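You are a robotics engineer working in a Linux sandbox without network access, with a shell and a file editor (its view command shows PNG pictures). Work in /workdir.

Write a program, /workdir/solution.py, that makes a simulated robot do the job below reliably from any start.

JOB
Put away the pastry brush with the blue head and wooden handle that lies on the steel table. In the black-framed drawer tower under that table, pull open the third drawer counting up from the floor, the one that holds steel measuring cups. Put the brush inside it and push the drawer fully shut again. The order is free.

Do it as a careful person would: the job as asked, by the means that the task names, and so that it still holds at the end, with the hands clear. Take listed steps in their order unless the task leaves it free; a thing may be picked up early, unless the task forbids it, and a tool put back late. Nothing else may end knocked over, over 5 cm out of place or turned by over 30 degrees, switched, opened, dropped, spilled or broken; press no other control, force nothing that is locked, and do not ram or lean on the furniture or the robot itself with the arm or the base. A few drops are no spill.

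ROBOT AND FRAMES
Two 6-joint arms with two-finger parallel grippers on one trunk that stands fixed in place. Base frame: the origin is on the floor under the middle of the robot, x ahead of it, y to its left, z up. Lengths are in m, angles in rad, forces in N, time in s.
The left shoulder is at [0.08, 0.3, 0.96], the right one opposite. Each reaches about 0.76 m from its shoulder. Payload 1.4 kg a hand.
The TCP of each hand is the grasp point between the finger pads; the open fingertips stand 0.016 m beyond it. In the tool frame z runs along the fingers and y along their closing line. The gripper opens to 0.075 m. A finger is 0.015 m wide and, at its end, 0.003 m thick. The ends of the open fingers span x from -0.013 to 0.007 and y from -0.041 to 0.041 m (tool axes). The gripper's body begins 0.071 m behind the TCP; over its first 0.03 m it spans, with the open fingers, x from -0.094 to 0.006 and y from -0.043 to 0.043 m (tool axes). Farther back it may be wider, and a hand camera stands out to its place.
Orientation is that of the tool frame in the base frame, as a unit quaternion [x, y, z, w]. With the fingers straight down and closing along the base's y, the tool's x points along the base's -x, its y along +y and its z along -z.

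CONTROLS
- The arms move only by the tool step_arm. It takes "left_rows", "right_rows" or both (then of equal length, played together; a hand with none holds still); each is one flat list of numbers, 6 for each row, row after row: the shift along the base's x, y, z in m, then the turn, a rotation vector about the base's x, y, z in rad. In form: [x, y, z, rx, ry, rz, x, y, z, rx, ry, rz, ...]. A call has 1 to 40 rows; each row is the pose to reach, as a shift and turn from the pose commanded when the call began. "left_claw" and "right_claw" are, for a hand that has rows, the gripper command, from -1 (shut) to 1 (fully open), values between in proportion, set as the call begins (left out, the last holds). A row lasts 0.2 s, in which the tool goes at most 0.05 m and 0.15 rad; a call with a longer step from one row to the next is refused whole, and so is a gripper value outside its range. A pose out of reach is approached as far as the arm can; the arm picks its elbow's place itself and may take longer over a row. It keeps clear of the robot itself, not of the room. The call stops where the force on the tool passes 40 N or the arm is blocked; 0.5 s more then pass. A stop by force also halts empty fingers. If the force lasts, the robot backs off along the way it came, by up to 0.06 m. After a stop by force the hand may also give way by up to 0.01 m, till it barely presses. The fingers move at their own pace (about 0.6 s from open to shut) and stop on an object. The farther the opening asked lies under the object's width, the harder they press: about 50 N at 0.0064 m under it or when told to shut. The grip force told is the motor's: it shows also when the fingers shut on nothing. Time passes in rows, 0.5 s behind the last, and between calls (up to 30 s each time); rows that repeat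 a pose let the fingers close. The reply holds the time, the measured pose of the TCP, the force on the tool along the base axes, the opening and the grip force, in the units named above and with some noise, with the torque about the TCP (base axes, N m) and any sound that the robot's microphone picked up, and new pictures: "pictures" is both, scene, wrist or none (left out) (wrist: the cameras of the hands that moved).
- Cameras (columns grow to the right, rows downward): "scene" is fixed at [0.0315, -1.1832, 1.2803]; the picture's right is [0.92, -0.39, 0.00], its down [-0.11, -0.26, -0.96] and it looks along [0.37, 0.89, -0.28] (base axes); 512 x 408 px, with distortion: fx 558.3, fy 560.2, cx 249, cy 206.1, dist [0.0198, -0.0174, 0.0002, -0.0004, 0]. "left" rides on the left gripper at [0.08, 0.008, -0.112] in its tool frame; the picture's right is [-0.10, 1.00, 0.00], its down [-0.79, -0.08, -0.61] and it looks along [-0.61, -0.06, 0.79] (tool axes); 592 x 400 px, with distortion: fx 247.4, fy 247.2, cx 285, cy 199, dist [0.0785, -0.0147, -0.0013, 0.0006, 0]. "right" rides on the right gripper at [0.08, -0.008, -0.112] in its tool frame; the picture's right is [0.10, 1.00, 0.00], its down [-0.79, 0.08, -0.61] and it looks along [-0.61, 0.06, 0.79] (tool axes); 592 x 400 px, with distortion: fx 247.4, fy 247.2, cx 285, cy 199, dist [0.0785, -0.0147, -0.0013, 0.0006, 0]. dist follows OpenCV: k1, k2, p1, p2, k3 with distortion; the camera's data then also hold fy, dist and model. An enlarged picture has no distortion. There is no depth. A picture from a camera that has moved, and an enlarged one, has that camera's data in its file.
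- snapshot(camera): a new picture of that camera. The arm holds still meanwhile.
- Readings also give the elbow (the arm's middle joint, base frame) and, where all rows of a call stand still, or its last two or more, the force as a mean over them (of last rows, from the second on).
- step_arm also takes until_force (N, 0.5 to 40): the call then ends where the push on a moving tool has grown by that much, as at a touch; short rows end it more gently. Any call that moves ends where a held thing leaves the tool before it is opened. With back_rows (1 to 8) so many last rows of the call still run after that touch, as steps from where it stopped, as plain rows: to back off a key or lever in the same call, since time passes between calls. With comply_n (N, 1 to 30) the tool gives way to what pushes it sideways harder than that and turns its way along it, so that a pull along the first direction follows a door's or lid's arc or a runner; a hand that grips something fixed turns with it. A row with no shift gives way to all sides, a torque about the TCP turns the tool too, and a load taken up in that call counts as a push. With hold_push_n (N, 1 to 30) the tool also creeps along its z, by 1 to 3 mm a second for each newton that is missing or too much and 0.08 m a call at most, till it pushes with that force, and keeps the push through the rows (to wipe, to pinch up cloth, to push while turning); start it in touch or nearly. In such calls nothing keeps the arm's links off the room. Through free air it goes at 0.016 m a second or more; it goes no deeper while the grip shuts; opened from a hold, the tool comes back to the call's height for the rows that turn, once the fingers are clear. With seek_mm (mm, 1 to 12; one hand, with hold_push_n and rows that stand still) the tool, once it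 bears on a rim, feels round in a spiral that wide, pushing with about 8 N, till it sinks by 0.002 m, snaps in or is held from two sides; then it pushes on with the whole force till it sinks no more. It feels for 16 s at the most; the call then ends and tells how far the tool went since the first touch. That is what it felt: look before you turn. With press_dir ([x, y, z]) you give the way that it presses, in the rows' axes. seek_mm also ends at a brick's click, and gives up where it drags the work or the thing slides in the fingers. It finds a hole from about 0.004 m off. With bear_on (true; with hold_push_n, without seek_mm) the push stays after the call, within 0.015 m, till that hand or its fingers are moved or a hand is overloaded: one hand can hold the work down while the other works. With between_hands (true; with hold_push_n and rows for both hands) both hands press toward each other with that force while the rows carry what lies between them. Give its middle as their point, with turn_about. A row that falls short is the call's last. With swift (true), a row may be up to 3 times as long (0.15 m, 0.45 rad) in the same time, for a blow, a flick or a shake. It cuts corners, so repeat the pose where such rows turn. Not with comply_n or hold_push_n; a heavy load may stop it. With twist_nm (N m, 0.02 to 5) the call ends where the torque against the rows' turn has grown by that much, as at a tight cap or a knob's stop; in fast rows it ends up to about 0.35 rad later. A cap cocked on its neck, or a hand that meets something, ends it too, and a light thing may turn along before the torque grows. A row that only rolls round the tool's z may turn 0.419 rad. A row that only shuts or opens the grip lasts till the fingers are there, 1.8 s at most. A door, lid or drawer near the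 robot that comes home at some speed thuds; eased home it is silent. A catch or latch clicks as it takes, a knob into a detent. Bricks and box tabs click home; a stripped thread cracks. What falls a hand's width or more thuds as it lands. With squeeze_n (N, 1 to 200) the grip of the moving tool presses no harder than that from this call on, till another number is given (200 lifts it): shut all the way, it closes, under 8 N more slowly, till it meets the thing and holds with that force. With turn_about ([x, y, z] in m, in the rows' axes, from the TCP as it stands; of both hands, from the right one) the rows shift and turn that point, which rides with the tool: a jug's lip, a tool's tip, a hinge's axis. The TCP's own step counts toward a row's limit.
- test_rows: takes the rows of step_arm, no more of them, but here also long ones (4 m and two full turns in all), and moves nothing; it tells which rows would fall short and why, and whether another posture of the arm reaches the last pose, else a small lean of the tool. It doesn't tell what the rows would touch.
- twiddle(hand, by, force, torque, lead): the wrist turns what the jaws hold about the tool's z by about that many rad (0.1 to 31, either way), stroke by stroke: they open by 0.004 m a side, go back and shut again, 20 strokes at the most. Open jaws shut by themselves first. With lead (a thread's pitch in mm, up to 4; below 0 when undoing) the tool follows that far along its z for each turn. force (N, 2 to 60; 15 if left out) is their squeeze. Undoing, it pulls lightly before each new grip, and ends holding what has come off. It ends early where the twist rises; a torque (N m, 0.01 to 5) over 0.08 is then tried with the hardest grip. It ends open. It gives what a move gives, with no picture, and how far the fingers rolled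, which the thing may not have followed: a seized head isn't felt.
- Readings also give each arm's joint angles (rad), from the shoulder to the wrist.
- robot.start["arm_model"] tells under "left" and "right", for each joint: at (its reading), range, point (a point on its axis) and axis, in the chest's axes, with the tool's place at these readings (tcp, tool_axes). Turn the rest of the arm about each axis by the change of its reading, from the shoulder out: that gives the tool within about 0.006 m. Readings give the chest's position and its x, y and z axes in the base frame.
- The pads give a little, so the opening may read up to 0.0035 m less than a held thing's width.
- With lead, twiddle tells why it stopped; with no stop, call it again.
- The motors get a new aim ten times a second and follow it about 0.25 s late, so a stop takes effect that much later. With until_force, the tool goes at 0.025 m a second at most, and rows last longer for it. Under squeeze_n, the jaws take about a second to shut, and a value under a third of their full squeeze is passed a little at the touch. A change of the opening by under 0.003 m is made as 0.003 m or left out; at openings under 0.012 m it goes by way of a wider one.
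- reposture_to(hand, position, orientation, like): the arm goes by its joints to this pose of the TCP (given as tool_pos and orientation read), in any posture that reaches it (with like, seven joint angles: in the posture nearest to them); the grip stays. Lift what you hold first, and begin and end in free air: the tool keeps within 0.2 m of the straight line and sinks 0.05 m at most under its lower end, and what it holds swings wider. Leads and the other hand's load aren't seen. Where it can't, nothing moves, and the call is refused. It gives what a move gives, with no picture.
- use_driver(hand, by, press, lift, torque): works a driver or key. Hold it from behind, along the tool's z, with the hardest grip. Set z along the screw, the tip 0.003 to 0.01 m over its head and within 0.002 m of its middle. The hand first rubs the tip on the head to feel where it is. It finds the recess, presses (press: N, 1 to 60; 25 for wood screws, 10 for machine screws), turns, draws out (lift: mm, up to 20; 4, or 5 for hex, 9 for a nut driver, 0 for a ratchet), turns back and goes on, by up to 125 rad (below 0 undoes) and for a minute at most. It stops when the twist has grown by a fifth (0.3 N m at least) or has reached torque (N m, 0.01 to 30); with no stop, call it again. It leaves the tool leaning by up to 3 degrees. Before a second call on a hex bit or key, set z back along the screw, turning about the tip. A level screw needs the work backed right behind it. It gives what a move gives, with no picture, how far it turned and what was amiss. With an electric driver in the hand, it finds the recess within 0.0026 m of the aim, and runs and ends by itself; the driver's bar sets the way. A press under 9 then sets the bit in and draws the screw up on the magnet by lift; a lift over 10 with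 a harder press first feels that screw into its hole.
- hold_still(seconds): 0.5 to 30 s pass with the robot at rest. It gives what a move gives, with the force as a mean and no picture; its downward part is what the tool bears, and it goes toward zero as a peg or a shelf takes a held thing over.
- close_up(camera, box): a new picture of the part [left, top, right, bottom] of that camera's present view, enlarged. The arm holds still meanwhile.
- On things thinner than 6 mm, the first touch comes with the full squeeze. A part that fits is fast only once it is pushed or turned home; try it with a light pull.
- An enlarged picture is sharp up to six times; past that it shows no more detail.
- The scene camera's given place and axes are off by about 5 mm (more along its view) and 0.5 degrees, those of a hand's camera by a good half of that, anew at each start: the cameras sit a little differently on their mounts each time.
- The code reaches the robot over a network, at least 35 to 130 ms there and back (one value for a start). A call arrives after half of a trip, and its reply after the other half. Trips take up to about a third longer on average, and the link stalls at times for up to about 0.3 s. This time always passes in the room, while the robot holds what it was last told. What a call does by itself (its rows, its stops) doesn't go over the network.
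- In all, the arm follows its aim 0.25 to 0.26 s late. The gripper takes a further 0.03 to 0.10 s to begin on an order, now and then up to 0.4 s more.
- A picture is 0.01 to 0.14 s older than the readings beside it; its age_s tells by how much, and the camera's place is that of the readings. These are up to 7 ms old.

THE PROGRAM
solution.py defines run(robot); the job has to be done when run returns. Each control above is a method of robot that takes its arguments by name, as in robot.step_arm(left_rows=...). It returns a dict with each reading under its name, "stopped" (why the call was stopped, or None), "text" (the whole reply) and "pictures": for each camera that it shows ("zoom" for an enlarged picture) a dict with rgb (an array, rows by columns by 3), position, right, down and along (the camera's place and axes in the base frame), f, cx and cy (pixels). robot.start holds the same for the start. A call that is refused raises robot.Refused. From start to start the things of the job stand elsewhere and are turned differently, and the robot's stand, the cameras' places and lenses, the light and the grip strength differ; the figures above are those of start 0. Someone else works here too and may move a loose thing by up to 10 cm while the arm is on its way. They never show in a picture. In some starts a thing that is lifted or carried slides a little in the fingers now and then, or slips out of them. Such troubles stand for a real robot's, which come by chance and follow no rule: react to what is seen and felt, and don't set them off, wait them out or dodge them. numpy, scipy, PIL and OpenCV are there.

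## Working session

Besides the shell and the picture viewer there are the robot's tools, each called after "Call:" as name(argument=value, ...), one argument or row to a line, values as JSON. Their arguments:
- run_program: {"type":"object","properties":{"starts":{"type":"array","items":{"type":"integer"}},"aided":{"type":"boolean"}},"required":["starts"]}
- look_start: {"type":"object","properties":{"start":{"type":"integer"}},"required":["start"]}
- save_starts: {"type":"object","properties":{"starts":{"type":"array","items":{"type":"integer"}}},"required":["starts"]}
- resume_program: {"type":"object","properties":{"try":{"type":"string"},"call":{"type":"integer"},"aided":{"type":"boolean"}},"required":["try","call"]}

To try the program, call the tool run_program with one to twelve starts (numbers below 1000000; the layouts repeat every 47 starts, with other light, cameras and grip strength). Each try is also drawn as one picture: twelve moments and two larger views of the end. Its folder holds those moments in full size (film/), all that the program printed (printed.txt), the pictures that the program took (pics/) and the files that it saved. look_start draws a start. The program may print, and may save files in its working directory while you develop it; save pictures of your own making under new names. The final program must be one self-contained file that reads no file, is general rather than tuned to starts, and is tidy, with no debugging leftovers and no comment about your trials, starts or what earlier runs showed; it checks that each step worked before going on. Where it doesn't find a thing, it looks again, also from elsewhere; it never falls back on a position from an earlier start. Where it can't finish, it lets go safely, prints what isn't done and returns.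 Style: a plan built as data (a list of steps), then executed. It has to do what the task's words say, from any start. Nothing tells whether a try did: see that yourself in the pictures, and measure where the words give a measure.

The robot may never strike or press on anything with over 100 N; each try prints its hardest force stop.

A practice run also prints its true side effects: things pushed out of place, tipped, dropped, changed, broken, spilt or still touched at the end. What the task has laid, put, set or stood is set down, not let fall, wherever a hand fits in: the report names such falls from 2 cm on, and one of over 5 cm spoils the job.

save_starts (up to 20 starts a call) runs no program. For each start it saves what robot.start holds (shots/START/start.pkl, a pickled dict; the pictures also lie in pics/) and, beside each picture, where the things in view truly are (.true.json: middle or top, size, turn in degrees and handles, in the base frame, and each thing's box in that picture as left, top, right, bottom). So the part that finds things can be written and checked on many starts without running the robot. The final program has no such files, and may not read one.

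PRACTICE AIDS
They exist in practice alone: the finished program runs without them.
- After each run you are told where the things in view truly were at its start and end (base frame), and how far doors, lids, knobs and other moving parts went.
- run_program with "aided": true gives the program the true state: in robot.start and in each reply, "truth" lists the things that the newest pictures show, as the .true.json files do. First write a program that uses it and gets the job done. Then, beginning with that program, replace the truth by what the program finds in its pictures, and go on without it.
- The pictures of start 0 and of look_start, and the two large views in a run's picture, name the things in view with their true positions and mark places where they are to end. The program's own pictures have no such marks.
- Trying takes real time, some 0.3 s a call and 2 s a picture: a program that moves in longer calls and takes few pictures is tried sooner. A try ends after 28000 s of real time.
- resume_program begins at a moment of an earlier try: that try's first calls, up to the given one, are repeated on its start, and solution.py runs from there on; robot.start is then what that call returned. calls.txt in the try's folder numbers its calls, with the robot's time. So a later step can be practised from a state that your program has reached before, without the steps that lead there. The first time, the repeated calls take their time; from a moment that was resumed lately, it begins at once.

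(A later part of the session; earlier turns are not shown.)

```bash
cd /workdir; cat src/c_tower.py src/d_brush.py
```

```text
# ---------------------------------------------------------------- the tower

def tower_outline(eye):
    """Edge points of the five white fronts and their bars as seen from the eye.

    Gives the outline, the drawer that each point belongs to and whether it slides with it.
    Above a front and on its near side the white reaches to the black frame.
    """
    rows = []
    for k, (low, high) in enumerate(FRONT_SPANS):
        for y in np.linspace(-0.135, 0.135, 19):
            rows += [(k, 1, 0, y, low, *EY, *-EZ), (k, 0, 0, y, high, *EY, *EZ)]
        for side in (1, -1):
            near = side * eye[1] > FRONT_HALF
            x, y = (-FRAME_PROUD, side * FRAME_HALF) if near else (0, side * FRONT_HALF)
            rows += [(k, not near, x, y, z, *EZ, *side * EY) for z in np.arange(low + 0.015, high - 0.012, 0.012)]
            bar = np.array([-BAR_OUT, 0, BAR_HEIGHTS[k]])
            across = side * unit(np.cross(EY, bar - eye))
            rows += [(k, 1, *(bar + BAR_RADIUS * across + y * EY), *EY, *-across)
                     for y in np.linspace(-0.055, 0.055, 9)]
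    rows = np.array(rows, float)
    return (rows[:, 2:5], rows[:, 5:8], rows[:, 8:11]), rows[:, 0].astype(int), rows[:, 1] > 0


def under_table_edge(points, eye):
    """Which points of the tower are not hidden from the eye by the table top."""
    if eye[0] > TABLE_FRONT:
        return np.full(len(points), eye[2] < TABLE_UNDER)
    share = (TABLE_FRONT - eye[0]) / (points[:, 0] - eye[0])
    return eye[2] + share * (points[:, 2] - eye[2]) < TABLE_UNDER


def fit_tower(view, guess, slide, spread, reaches):
    """Fit the tool's pose and how far the third drawer stands out.

    spread is for the pose's six numbers and the slide. Gives the pose, the slide, the
    number of edge points that fit and their share.
    """
    eye = (guess @ view.mount).p
    (points, along, outward), drawer, slides = tower_outline(eye)
    shown = under_table_edge(points, eye)
    is_bar = points[:, 0] < -0.01
    least = np.where(is_bar, 0.05, 0.12) * np.percentile(view.grey, 97)
    pulled = np.outer(slides & (drawer == THIRD), -EX)

    def model(x):
        return guess.nudged(x), (points + (slide + x[6]) * pulled, along, outward), shown

    x, expected, fits = track(view, view.grey, model, np.zeros(7), spread, reaches, least)
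    return guess.nudged(x), slide + x[6], fits[~is_bar].sum(), fits[~is_bar].sum() / max(expected[~is_bar].sum(), 1)


def bright_quadrangles(view):
    """The corners of bright four-sided patches that lie wholly in view."""
    found = []
    for share in (0.45, 0.6, 0.75):
        bright = (view.grey > share * np.percentile(view.grey, 99)).astype(np.uint8)
        for contour in cv2.findContours(bright, cv2.RETR_EXTERNAL, cv2.CHAIN_APPROX_SIMPLE)[0]:
            hull = cv2.convexHull(contour)
            corners = cv2.approxPolyDP(hull, 0.025 * cv2.arcLength(hull, True), True)[:, 0].astype(float)
            if (len(corners) == 4 and cv2.contourArea(contour) > max(300, 0.75 * cv2.contourArea(hull))
                    and view.shows(corners).all()
                    and all(np.linalg.norm(corners.mean(0) - c.mean(0)) > 4 for c in found)):
                found.append(corners)
    return found


def search_tower(view):
    """Try each bright patch as each drawer front; gives the best fit_tower result or None."""
    best = None
    for corners in bright_quadrangles(view):
        for low, high in FRONT_SPANS:
            front = np.array([[0, FRONT_HALF, low], [0, -FRONT_HALF, low],
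                              [0, -FRONT_HALF, high], [0, FRONT_HALF, high]])
            for pixels in (np.roll(c, k, 0) for c in (corners, corners[::-1]) for k in range(4)):
                rough = view.on_level(pixels, view.tool, front[:, 2])
                across = (rough[0] + rough[3] - rough[1] - rough[2]) / 2
                if not (across[1] > 0.05 and 0.2 < np.linalg.norm(across) < 0.45
                        and np.linalg.norm((rough[0] + rough[1] - rough[2] - rough[3])[:2]) < 0.2):
                    continue
                middle = rough.mean(0)
                start = flat_pose(*middle[:2], 0, np.arctan2(-across[0], across[1])).inverse() @ view.tool
                x = solve(lambda x: (view.project(front, start.nudged(x)) - pixels).ravel(),
                          np.zeros(6), [0.2, 0.2, 0.01, 0.05, 0.05, 0.5], 2.0, 6)
                if np.abs(view.project(front, start.nudged(x)) - pixels).max() > 6:
                    continue
                fit = fit_tower(view, start.nudged(x), 0, [0.05, 0.05, 0.01, 0.05, 0.05, 0.1, 1e-4],
                                (8, 6, 4, 3, 2))
                tilt = np.linalg.norm(fit[0].R[2] - view.tool.R[2])
                if (fit[2] > 70 and fit[3] > 0.55 and tilt < 0.2 and abs(fit[0].p[2] - view.tool.p[2]) < 0.04
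                        and (best is None or fit[2] > best[2])):
                    best = fit
    return best


# ---------------------------------------------------------------- the brush
# Its own frame lies under its middle, x toward the head.

BRUSH_END, FERRULE, HEAD_HALF, BRUSH_HEIGHT = 0.103, 0.044, 0.018, 0.011
HANDLE_PROFILE = ([-0.095, -0.04, -0.01, 0.015, FERRULE], [0.0087, 0.0083, 0.0087, 0.010, 0.0125])


def brush_half_width(x):
    return np.where(x > FERRULE, HEAD_HALF, np.interp(x, *HANDLE_PROFILE))


def brush_balls():
    x = np.linspace(-0.095, 0.088, 13)
    return np.c_[x, 0 * x, 0 * x + BRUSH_HEIGHT / 2, brush_half_width(x + 0.01)]


def brush_outline(eye):
    """The brush's silhouette from the eye; outward is where the picture turns from warm to blue."""
    rows = []   # x, y, direction out of the brush, half height, edge radius, 1 for wood and -1 for blue
    for side in (1, -1):
        rows += [(x, side * brush_half_width(x), 0, side, 0.0045, 0.003, 1) for x in np.linspace(-0.092, 0.036, 17)]
        rows += [(x, side * HEAD_HALF, 0, side, 0.005, 0.0015, -1) for x in np.linspace(0.05, 0.096, 8)]
    rows += [(BRUSH_END, y, 1, 0, 0.0045, 0.001, -1) for y in np.linspace(-0.012, 0.012, 6)]
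    rows += [(-0.0943 - 0.0087 * np.cos(a), 0.0087 * np.sin(a), -np.cos(a), np.sin(a), 0.0045, 0.003, 1)
             for a in np.linspace(-0.8, 0.8, 5)]
    x, y, out_x, out_y, half, radius, colour = np.array(rows, float).T
    middle, out = np.c_[x, y, 0 * x + BRUSH_HEIGHT / 2], np.c_[out_x, out_y, 0 * x]
    along = np.cross(EZ, out)
    normal = unit(np.cross(along, middle - eye))
    normal *= np.sign(np.sum(normal * out, 1))[:, None]
    points = middle + np.outer((half - radius) * np.sign(normal[:, 2]), EZ) + radius[:, None] * (normal - out)
    joint = np.array([[FERRULE, y, 0.0103] for y in np.linspace(-0.007, 0.007, 5)])
    return (np.vstack([points, joint]), np.vstack([along, np.tile(EY, (5, 1))]),
            np.vstack([normal * colour[:, None], np.tile(EX, (5, 1))]))


def brush_match(view, tool, poses):
    """For each pose, how much warmer the handle and how much bluer the head look than what is beside them."""
    scores = []
    for stations, inside, beside, colour in ((np.linspace(-0.09, 0.035, 12), 0.003, 0.026, 1),
                                             (np.linspace(0.052, 0.094, 6), 0.009, 0.036, -1)):
        means = []
        for across in (inside, beside):
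            x, y = grid(stations, [-across, across])
            pixels = view.project(poses.place(np.c_[x, y, 0 * x + 0.008]), tool)
            shown = view.shows(pixels)
            tint = map_coordinates(view.tint, [pixels[..., 1], pixels[..., 0]], order=0, mode="nearest")
            means.append(np.sum(np.clip(tint, -0.5, 0.5) * shown, -1) / np.maximum(shown.sum(-1), len(x) / 3))
        scores.append(colour * (means[0] - means[1]))
    return np.sqrt(np.maximum(scores[0], 0) * np.maximum(scores[1], 0))


def fit_brush(view, tool, guess, spread, reaches):
    """The brush's pose refined on the picture's colour edges, the points that fit and their share."""
    outline = brush_outline((guess.inverse() @ tool @ view.mount).p)
    x, expected, fits = track(view, view.warmth, lambda x: (guess.nudged(x).inverse() @ tool, outline, True),
                              np.zeros(6), spread, reaches, 7)
    return guess.nudged(x), fits.sum(), fits.sum() / max(expected.sum(), 1)


def search_brush(view, tool, level, area):
    """The pose of the brush lying at this level within an area (low and high corner), or None."""
    blue = cv2.morphologyEx(((view.tint < -0.17) & view.free).astype(np.uint8), cv2.MORPH_OPEN, np.ones((3, 3)))
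    _, _, sizes, middles = cv2.connectedComponentsWithStats(blue)
    if len(middles) < 2:
        return None
    heads = view.on_level(middles[1:], tool, level + 0.008)
    near = np.all((heads[:, :2] > area[0] - 0.1) & (heads[:, :2] < area[1] + 0.1), 1)
    dx, dy, yaw = grid(np.linspace(-0.018, 0.018, 7), np.linspace(-0.018, 0.018, 7), np.radians(np.arange(0, 360, 4)))
    best, best_score = None, 0.15
    for k in np.flatnonzero(near)[np.argsort(-sizes[1:][near, cv2.CC_STAT_AREA])][:6]:
        poses = flat_pose(heads[k, 0] + dx, heads[k, 1] + dy, level, yaw) @ Pose(-0.073 * EX)
        scores = brush_match(view, tool, poses)
        scores[np.any((poses.p[:, :2] < area[0]) | (poses.p[:, :2] > area[1]), 1)] = 0
        if scores.max() > best_score:
            best, best_score = poses[np.argmax(scores)], scores.max()
    if best is None:
        return None
    pose, count, share = fit_brush(view, tool, best, [0.02, 0.02, 0.005, 0.012, 0.012, 0.2], (14, 10, 7, 5, 3, 2))
    return pose if count > 20 and share > 0.55 else None
```

```bash
cd /workdir; cat src/f_arm.py src/g_motion.py
```

```text
# ---------------------------------------------------------------- the arms and what they could hit

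UPPER_ARM, FOREARM, FOREARM_RISE, WRIST_LINK = 0.264, 0.245, 0.06, 0.0739
SHOULDER_OUT = 0.02                            # from the upright first joint to the shoulder
WRIST_TO_TCP = np.array([0.044, 0, 0.1663])    # tool axes
LEAST_ELBOW = 0.36
MOVING_JOINTS = [0, 1, 3, 4, 5, 6]
BENCH = np.array([[-0.3, -0.47, 0.795], [0.16, 0.47, 0.87]])


class Chain:
    """One arm's kinematics in the base frame.

    Joint angles q run along the last axis: swing, shoulder, elbow, wrist pitch, wrist
    yaw and roll, counted as for the right arm.
    """

    def __init__(self, start, hand):
        model = start["arm_model"][hand]
        self.signs = np.array([-SIDE[hand], 1, 1, 1, -SIDE[hand], -SIDE[hand]])
        self.base = np.r_[model["point"][0][:2], model["point"][1][2]] + start["chest position"]
        self.low, self.high = np.sort(self.counted(np.array(model["range"]).T), 0)

    def counted(self, readings):
        return (np.asarray(readings)[..., MOVING_JOINTS] - [0, 0, 0, 0, np.pi / 2, 0]) * self.signs

    def frames(self, q):
        """The poses of the upper arm, the forearm, the wrist link and the tool."""
        swing, shoulder, elbow, pitch, yaw, roll = np.moveaxis(q, -1, 0)
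        upper = Pose(self.base, euler("Z", swing)) @ Pose(SHOULDER_OUT * EX, euler("Y", shoulder))
        fore = upper @ Pose(UPPER_ARM * EZ, euler("Y", elbow))
        link = fore @ Pose([-FOREARM_RISE, 0, FOREARM], euler("Y", pitch))
        return upper, fore, link, link @ Pose(WRIST_LINK * EZ, euler("XZ", yaw, roll)) @ Pose(WRIST_TO_TCP)

    def tool(self, q):
        return self.frames(q)[-1]

    def joints(self, tool):
        """The joint angles for tool poses, and how far they lie within the arm's length."""
        x, z = tool.R[..., 0], tool.R[..., 2]
        wrist = tool.p - tool.R @ WRIST_TO_TCP - self.base
        swing = np.arctan2(wrist[..., 1], wrist[..., 0])
        out = np.stack([np.cos(swing), np.sin(swing), 0 * swing], -1)
        lean = np.arctan2(np.sum(z * out, -1), z[..., 2]) % (2 * np.pi)
        r = np.hypot(wrist[..., 0], wrist[..., 1]) - SHOULDER_OUT - WRIST_LINK * np.sin(lean)
        h = wrist[..., 2] - WRIST_LINK * np.cos(lean)
        a, b = UPPER_ARM, np.hypot(FOREARM, FOREARM_RISE)
        bend = np.arccos(np.clip((r * r + h * h - a * a - b * b) / (2 * a * b), -1, 1))
        shoulder = np.arctan2(r, h) - np.arctan2(b * np.sin(bend), a + b * np.cos(bend))
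        elbow = bend + np.arctan2(FOREARM_RISE, FOREARM)
        belly = np.cos(lean)[..., None] * out - np.sin(lean)[..., None] * EZ
        q = np.stack([swing, shoulder, elbow, lean - shoulder - elbow,
                      np.arcsin(np.clip(np.sum(z * np.cross(out, EZ), -1), -1, 1)),
                      np.arctan2(np.sum(x * np.cross(z, belly), -1), np.sum(x * belly, -1))], -1)
        return q, a + b - np.hypot(r, h)

    def slack(self, q):
        """How far the joints are from their limits, and the elbow from being stretched."""
        return np.minimum(np.minimum(q - self.low, self.high - q).min(-1), 0.5 * (q[..., 2] - LEAST_ELBOW))

    def arm_balls(self, q):
        """Balls (x, y, z, radius) that cover the arm from the upper arm to the wrist."""
        upper, fore, link, _ = self.frames(q)
        parts = [(upper, [[0, 0, z, 0.04] for z in (0.14, 0.18, 0.22, 0.264)]),
                 (fore, [[-0.03, 0, 0.02, 0.045]] + [[-0.06, 0, z, 0.038] for z in np.linspace(0.04, 0.245, 7)]),
                 (link, [[0, 0, 0.04, 0.036], [-0.058, 0, 0.07, 0.042]])]
        return np.concatenate([carried(frame, np.array(balls)) for frame, balls in parts], -2)


def carried(pose, balls):
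    centres = pose.place(balls[..., :3])
    return np.concatenate([centres, np.broadcast_to(balls[..., 3:], centres.shape[:-1] + (1,))], -1)


def finger_balls(opening):
    """Points along the edges of both fingers, as balls without radius, in tool axes."""
    edges = [(1, 5), (3, 6), (3, 8), (0, 4), (2, 6), (6, 8), (5, 8), (9, 10)]
    points = np.vstack([np.linspace(f[a], f[b], 6) for f in (finger(1, opening), finger(-1, opening))
                        for a, b in edges])
    return np.c_[points, np.zeros(len(points))]


def palm_balls():
    """Balls that cover the gripper's rail, motor and camera, in tool axes."""
    rail = [[x, y, -0.079, 0.008] for x in np.linspace(-0.086, -0.002, 5) for y in (-0.035, 0, 0.035)]
    motor = [[-0.044, 0, z, 0.031] for z in (-0.105, -0.135, -0.165)] + [[-0.08, 0, -0.098, 0.018]]
    camera = [[0.088, 0, -0.119, 0.021]] + [[x, 0, -0.125, 0.009] for x in (0, 0.02, 0.04, 0.06)]
    return np.array(rail + motor + camera)


def box_distance(balls, boxes):
    """The least gap between any ball and any box (low corner, high corner); below 0 they overlap."""
    gaps = np.full(balls.shape[:-2], np.inf)
    for low, high in boxes:
        beyond = np.maximum(low - balls[..., :3], balls[..., :3] - high)
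        distance = np.linalg.norm(np.maximum(beyond, 0), axis=-1) + np.minimum(beyond.max(-1), 0)
        gaps = np.minimum(gaps, (distance - balls[..., 3]).min(-1))
    return gaps


def table_boxes():
    return np.array([[[TABLE_FRONT, TABLE_RIGHT, TABLE_UNDER], [1.5, TABLE_LEFT, TABLE_TOP]]])


def room_boxes():
    """The neighbouring table, the tables' legs, and the trays with the mug."""
    return np.array([[[-0.11, -1.5, TABLE_UNDER], [1.5, -0.335, 0.925]],
                     [[-0.125, -1.5, 0], [1.5, -0.265, TABLE_UNDER]],
                     [[-0.125, 0.38, 0], [-0.06, 0.43, TABLE_UNDER]],
                     [[-0.115, 0.115, TABLE_TOP], [1.5, TABLE_LEFT, 0.93]],
                     [[0, 0.135, TABLE_TOP], [1.5, TABLE_LEFT, 1.0]]])


def bar_box(k, slide=0.0):
    z, x = BAR_HEIGHTS[k], -slide
    return [[x - BAR_OUT - BAR_RADIUS, -BAR_HALF, z - BAR_RADIUS], [x, BAR_HALF, z + BAR_RADIUS]]


def tower_boxes():
    """The tower and its bars, without the third drawer."""
    return np.array([[[0, -0.178, DRAWER_RIM + 0.005], [0.4, 0.178, TABLE_UNDER]],
                     [[0, -0.178, 0], [0.4, 0.178, DRAWER_FLOOR]],
                     [[0, -0.178, 0], [0.4, -FRONT_HALF, TABLE_UNDER]],
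                     [[0, FRONT_HALF, 0], [0.4, 0.178, TABLE_UNDER]]]
                    + [bar_box(k) for k in range(5) if k != THIRD])


def drawer_block(slide):
    return np.array([[[-slide, -FRONT_HALF, 0.51], [0.4, FRONT_HALF, DRAWER_RIM]]])


def drawer_walls(slide):
    inner = FRONT_HALF - DRAWER_WALL
    return np.array([[[-slide - 0.02, -0.17, 0.5], [DRAWER_WALL - slide, 0.17, DRAWER_RIM]],
                     [[-slide, -0.17, 0.5], [0.4, -inner, DRAWER_RIM]],
                     [[-slide, inner, 0.5], [0.4, 0.17, DRAWER_RIM]]])


# ---------------------------------------------------------------- moving

FULL_OPENING = 0.075
JOINT_LAG = np.array([0.004, 0.011, 0.006, 0.006, 0.007, 0.005])   # how far friction holds a joint back
OFFSET_SPREAD = np.radians([1.0, 1.5, 2.0, 2.5, 2.0, 4.0])
FAST, SLOW = 0.035, 0.005                                          # m a row
PALM = palm_balls()


def joint_line(a, b, step=0.04):
    return np.linspace(a, b, int(np.abs(b - a).max() / step) + 2)


def pose_line(a, b, count=12):
    share = np.linspace(0, 1, count)[:, None] * a.step_to(b)
    return Pose(a.p + share[:, :3], turn(share[:, 3:]) @ a.R)


class Arm:
    """One arm. Postures q are joint readings; poses are true ones in the tower's frame."""

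    def __init__(self, rig, hand):
        self.rig, self.hand = rig, hand
        self.chain = Chain(rig.robot.start, hand)
        self.offsets = np.zeros(6)
        self.load = np.zeros((0, 4))
        self.read(rig.robot.start)
        self.home = self.aim = self.q
        self.heading = np.zeros(6)
        self.view = View(rig.robot.start["pictures"][hand], self.reading, self.opening)

    def read(self, reply):
        self.reading = Pose(reply[self.hand + "_tool_pos"],
                            Rotation.from_quat(reply[self.hand + "_orientation"]).as_matrix())
        self.q = self.chain.joints(self.reading)[0]
        self.opening = reply[self.hand + "_gripper_width"]
        self.force = np.array(reply[self.hand + "_ft_force"]) @ self.rig.tower.R

    def tool(self, q=None):
        return self.rig.tower.inverse() @ self.chain.tool((self.q if q is None else q) + self.offsets)

    def posture(self, tool):
        return self.chain.joints(self.rig.tower @ tool)[0] - self.offsets

    def slack(self, q):
        return np.minimum(self.chain.slack(q), 0.5 * (q[..., 2] + self.offsets[2] - LEAST_ELBOW))

    def body(self, q):
        """Balls that cover the arm and the palm, in the base frame."""
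        true = q + self.offsets
        return np.concatenate([self.chain.arm_balls(true), carried(self.chain.tool(true), PALM)], -2)

    def body_gap(self, q, boxes):
        """How clear the arm and palm stay of these boxes, the robot's bench and the joints' limits."""
        balls = self.body(q)
        return np.minimum.reduce([box_distance(carried(self.rig.tower.inverse(), balls), boxes),
                                  box_distance(balls, [BENCH]) - 0.005, 0.4 * self.slack(q)])

    def gap(self, q):
        """How clear the arm, its fingers and its load stay of everything, the other arm too."""
        other = next(arm for arm in self.rig.arms if arm is not self)
        theirs = np.vstack([other.body(other.q), carried(self.rig.tower @ other.tool(), finger_balls(other.opening)[::5])])
        tips = carried(self.tool(q), np.vstack([finger_balls(self.opening)[::2], self.load]))
        mine = np.concatenate([self.body(q), carried(self.rig.tower, tips[..., ::4, :])], -2)
        apart = np.linalg.norm(mine[..., None, :3] - theirs[:, :3], axis=-1) - mine[..., None, 3] - theirs[:, 3]
        boxes = self.rig.obstacles()
        return np.minimum.reduce([self.body_gap(q, boxes), box_distance(tips, boxes), apart.min((-1, -2)) - 0.025])

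    def route(self, goal):
        """Postures to pass on a free way to the goal, or None."""
        need = min(0.04, self.gap(self.q) - 0.004, self.gap(goal) - 0.004)

        def free(a, b):
            return self.gap(joint_line(a, b)).min() >= need

        if free(self.q, goal):
            return [self.q, goal]
        trees, chance = ([[self.q]], [[goal]]), np.random.default_rng(0)
        for spread in np.linspace(0.08, 0.8, 500):
            via = self.q + (goal - self.q) * chance.random() + spread * chance.normal(size=6)
            if self.gap(via) < need:
                continue
            links = [next((branch for branch in tree[:8] if free(branch[-1], via)), None) for tree in trees]
            if all(links):
                return links[0] + [via] + links[1][::-1]
            for tree, link in zip(trees, links):
                if link:
                    tree.append(link + [via])
        return None

    def play(self, postures, pace=FAST, **options):
        """Go through these postures, leading each joint by its lag. Gives why it stopped, or None."""
        fine = np.vstack([joint_line(a, b, 0.002) for a, b in zip([self.q, *postures], postures)])
        lead, leads = self.aim - self.q, []
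        for step in np.diff(fine, axis=0, prepend=fine[:1]):
            lead = lead + np.sign(step) * np.clip(JOINT_LAG - np.sign(step) * lead, 0, 3 * np.abs(step))
            leads.append(lead)
        return self.send(np.vstack([self.aim, fine + leads]), pace, **options)

    def send(self, aims, pace, **options):
        """Command a fine line of postures as rows, easing in and out."""
        poses = self.chain.tool(aims)
        turns = np.linalg.norm(turn_of(poses.R[1:] @ np.swapaxes(poses.R[:-1], 1, 2)), axis=1)
        effort = np.maximum(np.linalg.norm(np.diff(poses.p, axis=0), axis=1) / pace, turns / min(0.11, 8 * pace))
        done = np.r_[0, np.cumsum(effort + 1e-9)]
        sizes = np.r_[0.5, np.ones(int(done[-1])), 0.5, 0.25]
        marks = np.cumsum(sizes) / sizes.sum() * done[-1]
        rows = np.stack([np.interp(marks, done, joint) for joint in aims.T], 1)
        for first in range(0, len(rows), 40):
            part, origin = rows[first:first + 40], self.chain.tool(self.aim)
            steps = [float(n) for q in part for n in origin.step_to(self.chain.tool(q))]
            reply = self.rig.robot.step_arm(**{self.hand + "_rows": steps}, **options)
            self.read(reply)
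            self.aim = self.q if reply["stopped"] else part[-1]
            if reply["stopped"]:
                return reply["stopped"]
        return None

    def travel(self, goal, pace=FAST):
        route = self.route(goal)
        if route is None:
            raise Trouble(f"the {self.hand} arm finds no free way")
        stopped = self.play(route[1:], pace)
        if stopped:
            raise Trouble(stopped)

    def slide_to(self, tool, pace=SLOW, **options):
        """Move the tool in a straight line. Gives why it stopped, or None."""
        return self.play(self.posture(pose_line(self.tool(), tool))[1:], pace, **options)

    def settle(self, tool, within=0.0015):
        """Go to a pose in free air and correct what the joints' friction leaves over."""
        for _ in range(4):
            stopped = self.slide_to(tool, 2 * SLOW)
            if stopped:
                raise Trouble(stopped)
            if np.linalg.norm(self.tool().p - tool.p) < within:
                return

    def set_jaws(self, opening, **options):
        """Open or shut the fingers while the arm stands still."""
        claw = float(np.clip(2 * opening / FULL_OPENING - 1, -1, 1))
        reply = self.rig.robot.step_arm(**{self.hand + "_rows": [0.0] * 18, self.hand + "_claw": claw}, **options)
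        self.read(reply)

    def look(self):
        reply = self.rig.robot.step_arm(**{self.hand + "_rows": [0.0] * 6}, pictures="wrist")
        self.read(reply)
        self.view = View(reply["pictures"][self.hand], self.reading, self.opening)
        return self.view

    def sees(self, tools, points):
        """Which of these points the camera has in view from each of these poses."""
        local = tools.inverse().place(points)
        ahead = (local - self.view.mount.p) @ self.view.mount.R[:, 2] > 0.05
        return ahead & self.view.shows(self.view.project(local, Pose(np.zeros(3))))

    def survey(self, points, distances, count, hidden=None, steep=0.3):
        """Look at these points from up to count places, each time at what was seen least."""
        middle = points.mean(0)
        heading = self.posture(Pose(middle, euler("Y", np.pi)))[0] - self.rig.tower.yaw
        yaw, pitch, roll, distance = grid(heading + np.radians([-30, -15, 0, 15, 30]), np.radians(np.arange(30, 106, 12)),
                                          np.radians(np.arange(-90, 91, 30)), distances)
        axes = euler("ZYZ", yaw, np.pi / 2 + pitch, roll)
        tools = Pose(middle, axes) @ Pose(-self.view.mount.p - distance[:, None] * unit(np.array([-0.33, 0, 1])))
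        postures = self.posture(tools)
        usable = self.slack(postures) > 0.1
        usable[usable] = self.gap(postures[usable]) > 0.04
        tools, postures, distance = tools[usable], postures[usable], distance[usable]
        seen = self.sees(tools, points)
        eyes = (tools @ self.view.mount).p
        if hidden:
            seen &= ~np.array([hidden(points, eye) for eye in eyes]).reshape(seen.shape)
        merit = steep * unit(eyes - middle)[:, 2] - 0.6 * distance
        wanted = np.ones(len(points))
        for _ in range(min(count, len(postures))):
            best = np.argmax(seen @ wanted / wanted.sum() + merit - 0.03 * np.abs(postures - self.q).sum(1))
            wanted[seen[best]] *= 0.3
            merit -= 0.5 * (np.linalg.norm(eyes - eyes[best], axis=1) < 0.08)
            self.travel(postures[best])
            yield self.look()


class Rig:
    """The robot, and what it has found out about the room."""

    def __init__(self, robot):
        self.robot = robot
        self.tower = Pose(3 * EX)
        self.slide = 0.0
        self.sightings = []
        self.arms = [Arm(self, hand) for hand in SIDE]

    def obstacles(self):
        return np.vstack([table_boxes(), room_boxes(), tower_boxes(), drawer_block(self.slide),
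                          [bar_box(THIRD, self.slide)]])

    def sighted(self, arm, tool):
        """Note the true pose that a picture gave, and fit the tower's place and the joints' offsets anew."""
        if not self.sightings:
            rough = arm.reading @ tool.inverse()
            self.tower = flat_pose(*(arm.reading.p - euler("Z", rough.yaw) @ tool.p)[:2], 0, rough.yaw)
        far = np.linalg.norm((tool @ arm.view.mount).p - [0, 0, 0.6])
        doubt = np.repeat([0.001 + 0.03 * far ** 2, 0.005 + 0.04 * far ** 2], 3)
        self.sightings.append((arm, arm.q, tool, doubt))
        before = self.tower

        def unpack(x):
            return flat_pose(*(before.p[:2] + x[:2]), 0, before.yaw + x[2]), dict(zip(self.arms, (x[3:9], x[9:])))

        def misfit(x):
            tower, offsets = unpack(x)
            seen = [(tower.inverse() @ a.chain.tool(q + offsets[a])).step_to(pose) / d for a, q, pose, d in self.sightings]
            tips = [(a.chain.tool(a.home + offsets[a]).p - a.chain.tool(a.home).p) / 0.004 for a in self.arms]
            return np.concatenate(seen + tips)

        self.tower, offsets = unpack(solve(misfit, np.zeros(15), np.r_[1, 1, 1, OFFSET_SPREAD, OFFSET_SPREAD], 1, 8))
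        for a in self.arms:
            a.offsets = offsets[a]
```

```bash
cd /workdir; cat src/h_drawer.py exp8.py; cat tools/build.sh tools/rec.py tools/dev.py tools/pics.py tools/show.py
```

```text
# ---------------------------------------------------------------- working the drawer

PULL = 0.26
BAR_OPENING = 0.032
BAR_IN_TOOL, TIPS_IN_TOOL = np.array([-0.002, 0, 0.005]), np.array([0, 0, 0.018])
BAR_SPOTS = np.array([[-BAR_OUT, y, BAR_HEIGHTS[THIRD]] for y in (-0.05, -0.03, 0, 0.03, 0.05)])
FRONT_SPOTS = np.array([[0, y, z] for y in (-0.115, 0.115) for z in (0.565, 0.59)])


class Stroke:
    """An arm's way along the drawer's travel. The hand pitches down as it comes out from under the table."""

    def __init__(self, arm, spot, contact, facing, skew, pitches):
        self.arm, self.spot, self.contact = arm, spot, contact
        self.facing, self.skew, self.pitches = facing, skew, pitches

    def tool(self, slide):
        pitch = self.pitches[0] + (self.pitches[1] - self.pitches[0]) * np.clip(slide / PULL, 0, 1)
        axes = euler("YZ", pitch, self.skew) @ np.c_[EY, EZ, EX] @ euler("Z", np.pi * self.facing)
        return Pose(self.spot - np.multiply.outer(slide, EX), axes) @ Pose(-self.contact)

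    def slide(self):
        """How far out the drawer is, if the hand is at its spot."""
        return self.spot[0] - (self.arm.tool() @ Pose(self.contact)).p[0]


def plan_stroke(rig, spots, contact, opening, farthest):
    """The stroke that keeps clearest of the table, the tower, the bench and the joints' limits."""
    pitches = np.radians(np.arange(10, 76, 5))
    stages = [(0, 0.06)] + [(slide, 0) for slide in np.linspace(0, farthest, 7)] + [(farthest, 0.03)]
    slides, backs = np.array(stages).T
    fixed = np.vstack([table_boxes(), room_boxes(), tower_boxes()])
    first, last = grid(np.arange(len(pitches)), np.arange(len(pitches)))
    profiles = np.rint(first[:, None] + np.outer(last - first, np.minimum(slides / PULL, 1))).astype(int)
    fingers = finger_balls(opening)
    fingers = fingers[fingers[:, 2] < -0.008]
    best, best_score = None, 0.008
    for arm in rig.arms:
        for spot, facing, skew in ((p, f, s) for p in spots for f in (0, 1) for s in np.radians(np.arange(-45, 46, 9))):
            level = Stroke(arm, spot, contact, facing, skew, (pitches[:, None], pitches[:, None]))
            tools = level.tool(slides) @ Pose(-np.outer(backs, EZ))
            q = arm.posture(tools)
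            if (arm.slack(q) > 0.03).any(0).all():
                with_drawer = tools.shifted(np.outer(slides, EX))
                gaps = np.minimum.reduce([
                    arm.body_gap(q, fixed), box_distance(carried(tools, fingers), fixed) + 0.012,
                    box_distance(carried(with_drawer, PALM), [bar_box(THIRD), *drawer_block(0)]) + 0.012,
                    box_distance(carried(with_drawer, fingers), drawer_block(0)) + 0.028])
                least = np.minimum(gaps[profiles, np.arange(len(stages))].min(1), 0.04)
                scores = least - 0.01 * pitches[first] - 0.004 * np.abs(pitches[last] - pitches[first]) - 0.01 * abs(skew) - 0.02 * abs(spot[1])
                k = np.argmax(scores)
                if scores[k] > best_score - 0.015:
                    best_score, best = scores[k] + 0.015, Stroke(arm, spot, contact, facing, skew, pitches[[first[k], last[k]]])
    if best is None:
        raise Trouble("neither arm can follow the drawer's travel")
    return best


def sight_tower(arm, slide_doubt=1e-4):
    """Look at the tower from where the hand is. Gives its apparent pose and the drawer's slide, or None."""
    view, rig = arm.look(), arm.rig
    for scale in (1, 2):
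        tool, slide, count, share = fit_tower(view, arm.tool(), rig.slide, np.r_[[0.01 * scale] * 3, [0.04] * 3, slide_doubt],
                                              [20, 14] * (scale - 1) + [14, 10, 8, 6, 4, 3, 2])
        print('  sight', arm.hand, count, round(share, 2), round(slide, 4), arm.tool().step_to(tool) * np.repeat([1000, 57.3], 3))
        if count > 45 and share > 0.6:
            rig.sighted(arm, tool)
            return arm.tool() @ tool.inverse(), slide
    return None


def open_drawer(rig):
    stroke = plan_stroke(rig, BAR_SPOTS, BAR_IN_TOOL, BAR_OPENING, PULL)
    arm, grip = stroke.arm, stroke.tool(rig.slide)
    print('pull', arm.hand, stroke.spot, stroke.facing, np.degrees(stroke.skew), np.degrees(stroke.pitches))
    arm.set_jaws(BAR_OPENING)
    arm.travel(arm.posture(grip.backed(0.06)))
    seen = sight_tower(arm)
    if seen is None:
        raise Trouble("the drawer's bar is not to be seen from close by")
    tower = seen[0]
    arm.settle(tower @ grip.backed(0.025))
    print(' near', arm.tool().step_to(tower @ grip.backed(0.025)) * 1000, arm.force)
    stopped = arm.slide_to(tower @ grip, until_force=15)
    print(' at', arm.tool().step_to(tower @ grip) * 1000, arm.force, stopped)
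    arm.look()
    arm.set_jaws(0)
    print(' gripped', arm.opening, arm.tool().step_to(tower @ grip) * 1000, arm.force)
    if not 0.006 < arm.opening < 0.014:
        raise Trouble("missed the bar")
    before = stroke.slide()
    stopped = arm.play(arm.posture(tower @ stroke.tool(np.linspace(rig.slide, PULL, 27)))[1:], 0.014)
    rig.slide += stroke.slide() - before
    print(' pulled', rig.slide, arm.opening, arm.force, stopped)
    arm.set_jaws(0.024)
    stopped = arm.slide_to(arm.tool().backed(0.035), 0.01)
    print(' backed', arm.force, stopped)
    arm.travel(arm.home)


def shut_drawer(rig):
    stroke = plan_stroke(rig, FRONT_SPOTS, TIPS_IN_TOOL, 0, rig.slide)
    arm = stroke.arm
    print('push', arm.hand, stroke.spot, stroke.facing, np.degrees(stroke.skew), np.degrees(stroke.pitches))
    arm.set_jaws(0.002)
    arm.travel(arm.posture(stroke.tool(rig.slide).backed(0.03).shifted(-0.012 * EX)))
    stopped = arm.play(arm.posture(stroke.tool(np.linspace(rig.slide + 0.005, 0.025, 25))), 0.012)
    rig.slide = stroke.slide()
    print(' pushed', rig.slide, arm.force, stopped)
    tower, slide = sight_tower(arm, 0.01)
    stopped = arm.slide_to(tower @ stroke.tool(-0.008), 0.004, until_force=15)
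    print(' home', stroke.slide(), arm.force, stopped)
    rig.slide = 0
    arm.slide_to(stroke.tool(0).backed(0.06), 0.012)
    sight_tower(arm, 0.005)
    arm.travel(arm.home)

def table_points():
    x, y = grid(np.linspace(-0.12, 0.24, 8), np.linspace(-0.31, 0.04, 8))
    return np.c_[x, y, 0 * x + TABLE_TOP]
def note(robot, rig, arm, tag, **k):
    robot.notes.append(dict(i=len(robot.log) - 1, tag=tag, hand=arm.hand, tool=(arm.tool().p, arm.tool().R), tower=(rig.tower.p, rig.tower.R), off=arm.offsets.copy(), slide=rig.slide, **k))
AREA = np.array([[-0.2, -0.5], [0.45, 0.3]])
def low(p, e): return unit(e - p)[:, 2] < 0.35
def truthb(robot):
    b = [t for o in robot.log for t in o[2].get('truth', []) if t['name'] == 'pastry brush' and t['centre'][2] > 0.8][-1]; return b['centre'], b['yaw'], b['tilt']
TIPS = np.stack(grid([-0.008, 0.007], [-0.003, 0.003], [0.016]), 1)
def tip_tools(point, axes):
    c = Pose(np.zeros(3), axes).place(TIPS); w = np.exp(-(c[..., 2] - c[..., 2].min(-1, keepdims=True)) / 0.0015); w /= w.sum(-1, keepdims=True)
    m = (c * w[..., None]).sum(-2); m[..., 2] = c[..., 2].min(-1)
    return Pose(point - m, axes)
def best_tip(arm, point):
    heading = arm.posture(Pose(point, euler("Y", np.pi)))[0] - arm.rig.tower.yaw
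    yaw, pitch, roll = grid(heading + np.radians([-10, -5, 0, 5, 10]), np.radians(np.arange(20, 76, 2.5)), np.radians(np.arange(-90, 91, 15)))
    t = tip_tools(point, euler("ZYZ", yaw, np.pi / 2 + pitch, roll)); q = arm.posture(t)
    g = np.minimum(arm.body_gap(q, arm.rig.obstacles()), 0.4 * arm.slack(arm.posture(t.shifted(0.035 * EZ))) + 0.005)
    f = finger_balls(0); g = np.minimum(g, box_distance(carried(t, f[f[:, 2] < -0.03]), table_boxes()))
    k = np.argmax(np.minimum(g, 0.03) + 0.004 * pitch - 0.002 * np.abs(roll)); return t[k], g[k], np.degrees([yaw[k], pitch[k], roll[k]])
def run(robot):
    rig = Rig(robot); L, R = rig.arms
    for a in rig.arms:
        f = search_tower(a.view)
        if f: rig.sighted(a, f[0])
    pts = tower_outline(np.array([-0.3, 0, 0.8]))[0][0]; pts = pts[pts[:, 2] > 0.28][::4]
    for v in R.survey(pts, [0.28, 0.34, 0.4], 2, lambda p, e: ~under_table_edge(p, e)):
        f = fit_tower(v, R.tool(), 0, [0.015] * 3 + [0.04] * 3 + [1e-4], (14, 10, 8, 6, 4, 3, 2))
        if f[3] > 0.6: rig.sighted(R, f[0])
        note(robot, rig, R, 'tower')
    R.travel(R.home)
    open_drawer(rig)
    R.set_jaws(0.075)
    x, y = grid(np.linspace(0.02, 0.2, 5), np.linspace(-0.13, 0.13, 6))
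    for v in R.survey(np.c_[x - rig.slide, y, 0 * x + 0.54], [0.26, 0.32, 0.38], 1, steep=0.6): note(robot, rig, R, 'drawer')
    for v in R.survey(table_points(), [0.35, 0.42, 0.5], 3, low, 0.6):
        note(robot, rig, R, 'far'); B = search_brush(v, R.tool(), TABLE_TOP, AREA)
        if B is not None: break
    print('brush', (rig.tower @ B).p, np.degrees((rig.tower @ B).yaw), truthb(robot))
    B = flat_pose(*B.p[:2], TABLE_TOP, B.yaw)
    opts = [(a, x, *best_tip(a, (B @ Pose([x, 0, 0.0105])).p)) for a in rig.arms for x in (-0.085, -0.05, 0, 0.03, 0.055, 0.085)]
    for o in opts: print(o[0].hand, o[1], round(o[3], 3), o[4])
    a, x, t, g, ang = max(opts, key=lambda o: min(o[3], 0.02) - 0.02 * abs(o[1] + 0.085) + 0.003 * (o[0] is R))
    print('chosen', a.hand, x)
    if a is L: R.travel(R.home)
    a.set_jaws(0.002)
    a.travel(a.posture(t.shifted(0.04 * EZ)))
    v = a.look(); note(robot, rig, a, 'hover'); B2 = search_brush(v, a.tool(), TABLE_TOP, AREA)
    print('close', B.step_to(B2) * np.repeat([1000, 57.3], 3), truthb(robot))
    t = tip_tools((B2 @ Pose([x, 0, 0.0105])).p, t.R)
    a.settle(t.shifted(0.015 * EZ)); a.look(); note(robot, rig, a, 'hover')
    q0 = a.q
    for dz in (0.008, 0.002, -0.003, -0.008, -0.013):
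        s = a.slide_to(t.shifted(dz * EZ)); print(dz, (a.tool().p - t.p) * 1000, a.force, a.aim - a.q, s)
    a.look(); note(robot, rig, a, 'press')
    home = (rig.tower.inverse() @ Pose(a.chain.base)).p; d = unit((home - t.p) * [1, 1, 0]); dist = min(0.12, (t.p[0] + 0.09) / -d[0])
    for k in (0.5, 1):
        s = a.slide_to(t.shifted(-0.01 * EZ + k * dist * d), 0.008); print('drag', k * dist, (a.tool().p - t.p) * 1000, a.force, s)
        a.look(); print(truthb(robot)); note(robot, rig, a, 'press')
    a.slide_to(a.tool().shifted(0.06 * EZ), 0.012); a.look(); note(robot, rig, a, 'hover')
    a.travel(a.home)
    shut_drawer(rig)
#!/bin/bash
# usage: build.sh [experiment file]; "final" leaves the recorder out
cd /workdir
if [ "$1" = final ]; then cat src/*.py > solution.py; else cat src/*.py $1 tools/rec.py > solution.py; fi
python -m py_compile solution.py && wc -l solution.py


# ---- practice recorder (not part of the final program)
import pickle as _pickle
class _Recorder:
    def __init__(s, robot):
        s._r = robot; s.start = robot.start; s.Refused = robot.Refused; s.log = [('start', {}, robot.start)]; s.notes = []
    def __getattr__(s, name):
        f = getattr(s._r, name)
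        def call(**k):
            o = f(**k); s.log.append((name, k, o)); return o
        return call
_run = run
def run(robot):
    np.set_printoptions(precision=4, suppress=True, linewidth=170)
    r = _Recorder(robot)
    try: _run(r)
    finally:
        _pickle.dump(r.log, open('log.pkl', 'wb')); _pickle.dump(r.notes, open('notes.pkl', 'wb'))
import sys,glob,pickle,json,time
sys.path.insert(0,'/workdir/tools')
for f in sorted(glob.glob('/workdir/src/*.py')): exec(compile(open(f).read(),f,'exec'),globals())
np.set_printoptions(precision=3,suppress=True,linewidth=170)
from aik import truth
from mont import mont
def shot(s): return pickle.load(open(f'/workdir/shots/{s}/start.pkl','rb'))
def load(run): return pickle.load(open(f'/workdir/runs/{run}/log.pkl','rb'))
def rd(o,h): return Pose(o[h+'_tool_pos'],Rotation.from_quat(o[h+'_orientation']).as_matrix())
def mkview(o,h,**k): return View(o['pictures'][h],rd(o,h),o[h+'_gripper_width'],**k)
def true_tower(s):
    d=truth(s%47)['third tower drawer']; n=-unit(np.array(d['axis'])); H=np.array(d['handles'][0])+0.024*n
    return flat_pose(H[0],H[1],0,np.arctan2(n[1],n[0]))
def draw(view,pts,tool,im=None,col=(0,0,255)):
    if im is None: im=view.rgb[...,::-1].copy()
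    for u in view.project(pts,tool):
        if np.abs(u).max()<2000: cv2.circle(im,(int(u[0]*16),int(u[1]*16)),14,col,-1,cv2.LINE_AA,4)
    return im
class Fake:
    def __init__(s,start): s.start=start
def notes(run): return pickle.load(open(f'/workdir/runs/{run}/notes.pkl','rb'))
def calibrated(run,upto=None):
    """replays the tower sightings of a run"""
    L=load(run); rig=Rig(Fake(L[0][2]))
    for a in rig.arms:
        f=search_tower(a.view)
        if f: rig.sighted(a,f[0])
    for n in notes(run):
        if n['tag']=='tower':
            a=at(rig,L,n['i'],n['hand']); f=fit_tower(a.view,a.tool(),0,[0.015]*3+[0.04]*3+[1e-4],(14,10,8,6,4,3,2))
            if f[3]>0.6: rig.sighted(a,f[0])
    return rig,L
def at(rig,L,i,hand):
    a=[a for a in rig.arms if a.hand==hand][0]; a.read(L[i][2]); a.view=View(L[i][2]['pictures'][hand],a.reading,a.opening); return a
def true_brush(s):
    b=truth(s%47)['pastry brush']; return true_tower(s).inverse()@flat_pose(*b['centre'][:2],0.9,np.radians(b['yaw']))
from dev import *
# usage: pics.py cols scale run[:from[:to]] ... all hand pictures
ims=[];lab=[]
for a in sys.argv[3:]:
    r,*k=a.split(':'); L=load(r); lo=int(k[0]) if k else 1; hi=int(k[1]) if len(k)>1 else 10**6
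    for i,(n,kw,o) in enumerate(L):
        if lo<=i<=hi:
            for c,p in o.get('pictures',{}).items():
                if c!='scene': ims.append(p['rgb'][...,::-1]); lab.append(f'{r[4:]}:{i} {c[0]}')
mont(ims,'/workdir/view/a.png',int(sys.argv[1]),float(sys.argv[2]),lab)
import sys,os; sys.path.insert(0,'/workdir/tools')
from cam import *
from mont import mont
# usage: show.py cols scale run:call[:cam] ...
ims=[];lab=[];C={}
for a in sys.argv[3:]:
    r,i,*c=a.split(':')
    if r not in C: C[r]=load(r)
    P=C[r][int(i)][2].get('pictures',{})
    for k in (c or [k for k in P if k!='scene']):
        if k in P: ims.append(P[k]['rgb'][...,::-1]); lab.append(a+' '+k)
if os.path.exists('/workdir/view/a.png'): os.remove('/workdir/view/a.png')
mont(ims,'/workdir/view/a.png',int(sys.argv[1]),float(sys.argv[2]),lab)
```

```bash
cd /workdir; ls runs/010_start50 runs/010_start50/film; cat runs/010_start50/printed.txt; cd tools; python pics.py 4 0.8 010_start50; cat t_place.py
```

```text
runs/010_start50:
calls.txt
film
film.png
log.pkl
notes.pkl
pics
printed.txt
solution.py

runs/010_start50/film:
00_0s.png
01_23s.png
02_44s.png
03_55s.png
04_71s.png
05_76s.png
06_94s.png
07_100s.png
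08_115s.png
09_131s.png
10_142s.png
11_168s.png
pull right [-0.024  0.     0.59 ] 1 0.0 [25. 65.]
  sight right 115 0.8 0.0001 [-0.5602 -3.6997 -1.0729 -0.2691  0.2051  0.2652]
 near [ 1.1745  0.0128  0.25    0.0055 -2.0811  2.8694] [ 0.8014  0.088  -2.2   ]
 at [ 0.2409 -0.345  -2.3098 -2.0253  2.9242 -1.6673] [-4.716  -1.0292  6.4   ] None
 gripped 0.0097 [ 0.5316 -0.7522 -0.0119  1.0924 -0.2502 -1.3972] [-3.5116 -0.7473  4.5   ]
 pulled 0.2526260004325961 0.0097 [ 2.0073  0.4699 -7.1   ] None
 backed [ 1.0149  0.9849 -3.3   ] None
brush [ 0.7759 -0.1459  0.8934] 146.93777494219674 ([0.761, -0.156, 0.906], 149.0, 0)
left -0.085 -0.024 [-41.3438  75.       0.    ]
left -0.05 -0.024 [-41.2514  75.       0.    ]
left 0 -0.024 [-41.1067  75.       0.    ]
left 0.03 -0.024 [-41.0117  75.       0.    ]
left 0.055 -0.024 [-40.9272  75.       0.    ]
left 0.085 -0.004 [-20.8189  20.     -60.    ]
right -0.085 -0.025 [-3.8389 75.      0.    ]
right -0.05 0.008 [-2.235 20.    75.   ]
right 0 0.026 [ 0.2418 32.5    90.    ]
right 0.03 0.031 [ 1.8409 37.5    90.    ]
right 0.055 0.034 [ 3.2423 37.5    60.    ]
right 0.085 0.033 [ 5.0108 40.     45.    ]
chosen right 0
close [-12.528  -12.8674  -3.6084  -0.0064   0.0269   2.6831] ([0.761, -0.156, 0.906], 149.0, 0)
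0.008 [-0.159   0.7803  9.6447] [-4.1086 -0.5383  0.    ] [-0.0014 -0.001  -0.0053  0.0053 -0.0076  0.0012] None
0.002 [ 0.7179 -0.5204  4.4469] [2.0073 0.4699 2.2   ] [-0.0032  0.0139 -0.0012 -0.0002 -0.0078  0.0033] None
-0.003 [1.1272 0.2759 2.9453] [-9.4185 -1.1586  1.3   ] [-0.0007  0.0181  0.014  -0.0092 -0.007  -0.0031] None
-0.008 [3.4595 1.0612 2.8309] [4.6055 0.3308 2.5   ] [-0.0011  0.0274  0.0085  0.0236 -0.0039 -0.0064] None
-0.013 [ 4.4538 -0.0429  1.6271] [3.5206 1.3472 4.1   ] [-0.0016  0.0403  0.0046  0.0588 -0.0009 -0.0091] None
drag 0.06 [-57.4358 -10.7954  -5.6203] [ 9.3275  1.76   -1.7   ] None
([0.753, -0.159, 0.906], 148.0, 0)
drag 0.12 [-114.925   -20.6386   -6.1765] [5.5294 1.9171 0.7   ] None
([0.753, -0.159, 0.906], 148.0, 0)
push right [ 0.    -0.115  0.59 ] 1 0.0 [20. 65.]
 pushed 0.03293137841761971 [-4.095   0.3616  4.6   ] None
  sight right 132 0.81 0.0255 [-1.9158  0.5297  0.0074  0.125  -0.0563 -0.3687]
 home 0.010511317186410487 [ 0.1    -0.0017 -3.9   ] stopped in row 10 (right hand): the force on the tool changed by as much as was asked; the commanded pose now lies on the row's line, as far along as the tool got
  sight right 139 0.8 0.0018 [ 0.243  -1.3929 -1.1675  0.0484  0.1767 -0.3654]
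from dev import *
BR=np.array([[x,0,0.0055,r] for x,r in zip(np.linspace(-0.095,0.085,13),[.008,.008,.008,.008,.008,.009,.011,.013,.016,.018,.018,.018,.018])])
CUPS=np.array([[0.104,0.054],[0.124,-0.0775]])
def cupgap(b,slide):
    g=np.inf
    for c in CUPS-[slide,0]:
        r=np.linalg.norm(b[...,:2]-c,axis=-1)-0.039; h=b[...,2]-0.57
        g=np.minimum(g,(np.where(np.maximum(r,h)>0,np.hypot(np.maximum(r,0),np.maximum(h,0)),np.maximum(r,h))-b[...,3]).min(-1))
    return g
def walls(slide):
    i=0.147
    return np.array([[[-slide,-0.153,0.5],[0.006-slide,0.153,0.615]],[[-slide,-0.153,0.5],[0.4,-i,0.615]],[[-slide,i,0.5],[0.4,0.153,0.615]]])
def grasp(g,al,be,flip):
    R=euler('XYZ',be,np.pi-al,flip)   # al>0: tool z leans toward +x of brush
    tip=Pose(np.zeros(3),R).place(np.array([[0.007,0,0.016],[-0.008,0,0.016]]))
    low=tip[...,2].min(-1); mid=tip.mean(-2)
    return Pose(np.stack([g-mid[...,0],-mid[...,1],0.001-low],-1),R)
HB=np.vstack([finger_balls(0.026),palm_balls()])
TW=[(0.623,0.086,0),(0.673,0.086,0),(0.723,0.086,0),(0.673,0.036,0),(0.623,0.136,0),(0.623,-0.014,0),(0.623,-0.114,0),(0.673,-0.064,0),(0.784,-0.238,-np.pi/4)]
st=shot(0)
slide=float(sys.argv[1])
for fam in ('front','corridor'):
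    if fam=='front': u,v,yaw=grid(np.arange(0.025,0.06,0.006),[-0.025,0,0.025],np.radians([-90,-84,-78,-96,90,96,102,84]))
    else: u,v,yaw=grid(np.arange(0.12,0.22,0.02),np.arange(-0.02,0.01,0.005),np.radians([4,9,184,189]))
    B=flat_pose(u-slide,v,0.518,yaw); bb=carried(B,BR); bg=np.minimum(cupgap(bb,slide),box_distance(bb,walls(slide))); k=np.argsort(-bg)[:24]; B=B[k]; bg=bg[k]; uvy=np.c_[u,v,np.degrees(yaw)][k]
    print(fam,'brush gap',bg[[0,-1]])
    i,g,al,be,fl=grid(np.arange(24),[-0.07,-0.045,-0.02,0.005],np.radians(np.arange(-40,41,10)),np.radians([-20,-10,0,10,20]),[0,np.pi])
    G=grasp(g,al,be,fl); tool=B[i]@G; hb=carried(tool,HB)
    hg=np.minimum(cupgap(hb,slide),box_distance(hb,np.vstack([walls(slide),tower_boxes()])))
    hg=np.minimum(hg,(hb[...,2]-hb[...,3]-0.518)[...,HB[:,2]<-0.03].min(-1)); hg=np.minimum(hg,bg[i]); ok=hg>0.002
    for tw in TW:
        T=flat_pose(tw[0],tw[1],0,tw[2])
        for hand in ('right','left'):
            c=Chain(st,hand); q,sl=c.joints(T@tool[ok]); ab=c.arm_balls(q); lb=ab.copy(); lb[...,:3]=T.inverse().place(ab[...,:3])
            ag=np.minimum(box_distance(lb,np.vstack([table_boxes(),room_boxes(),tower_boxes(),walls(slide)])),box_distance(ab,[BENCH])-0.005)
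            m=np.minimum.reduce([hg[ok],ag-0.012,sl*0.15]); o=np.argsort(-m)[:1]
            m0=np.where(be[ok]==0,m,-1); o=np.r_[o,np.argmax(m0)]
            print(tw[:2],hand[0],' | '.join('m%5.1f h%4.1f a%4.1f s%.2f uvy%s g%.3f al%3.0f be%3.0f f%d'%(1000*m[j],1000*hg[ok][j],1000*ag[j],sl[j],uvy[i[ok][j]],g[ok][j],np.degrees(al[ok][j]),np.degrees(be[ok][j]),fl[ok][j]>0) for j in o if m[j]>0))
```

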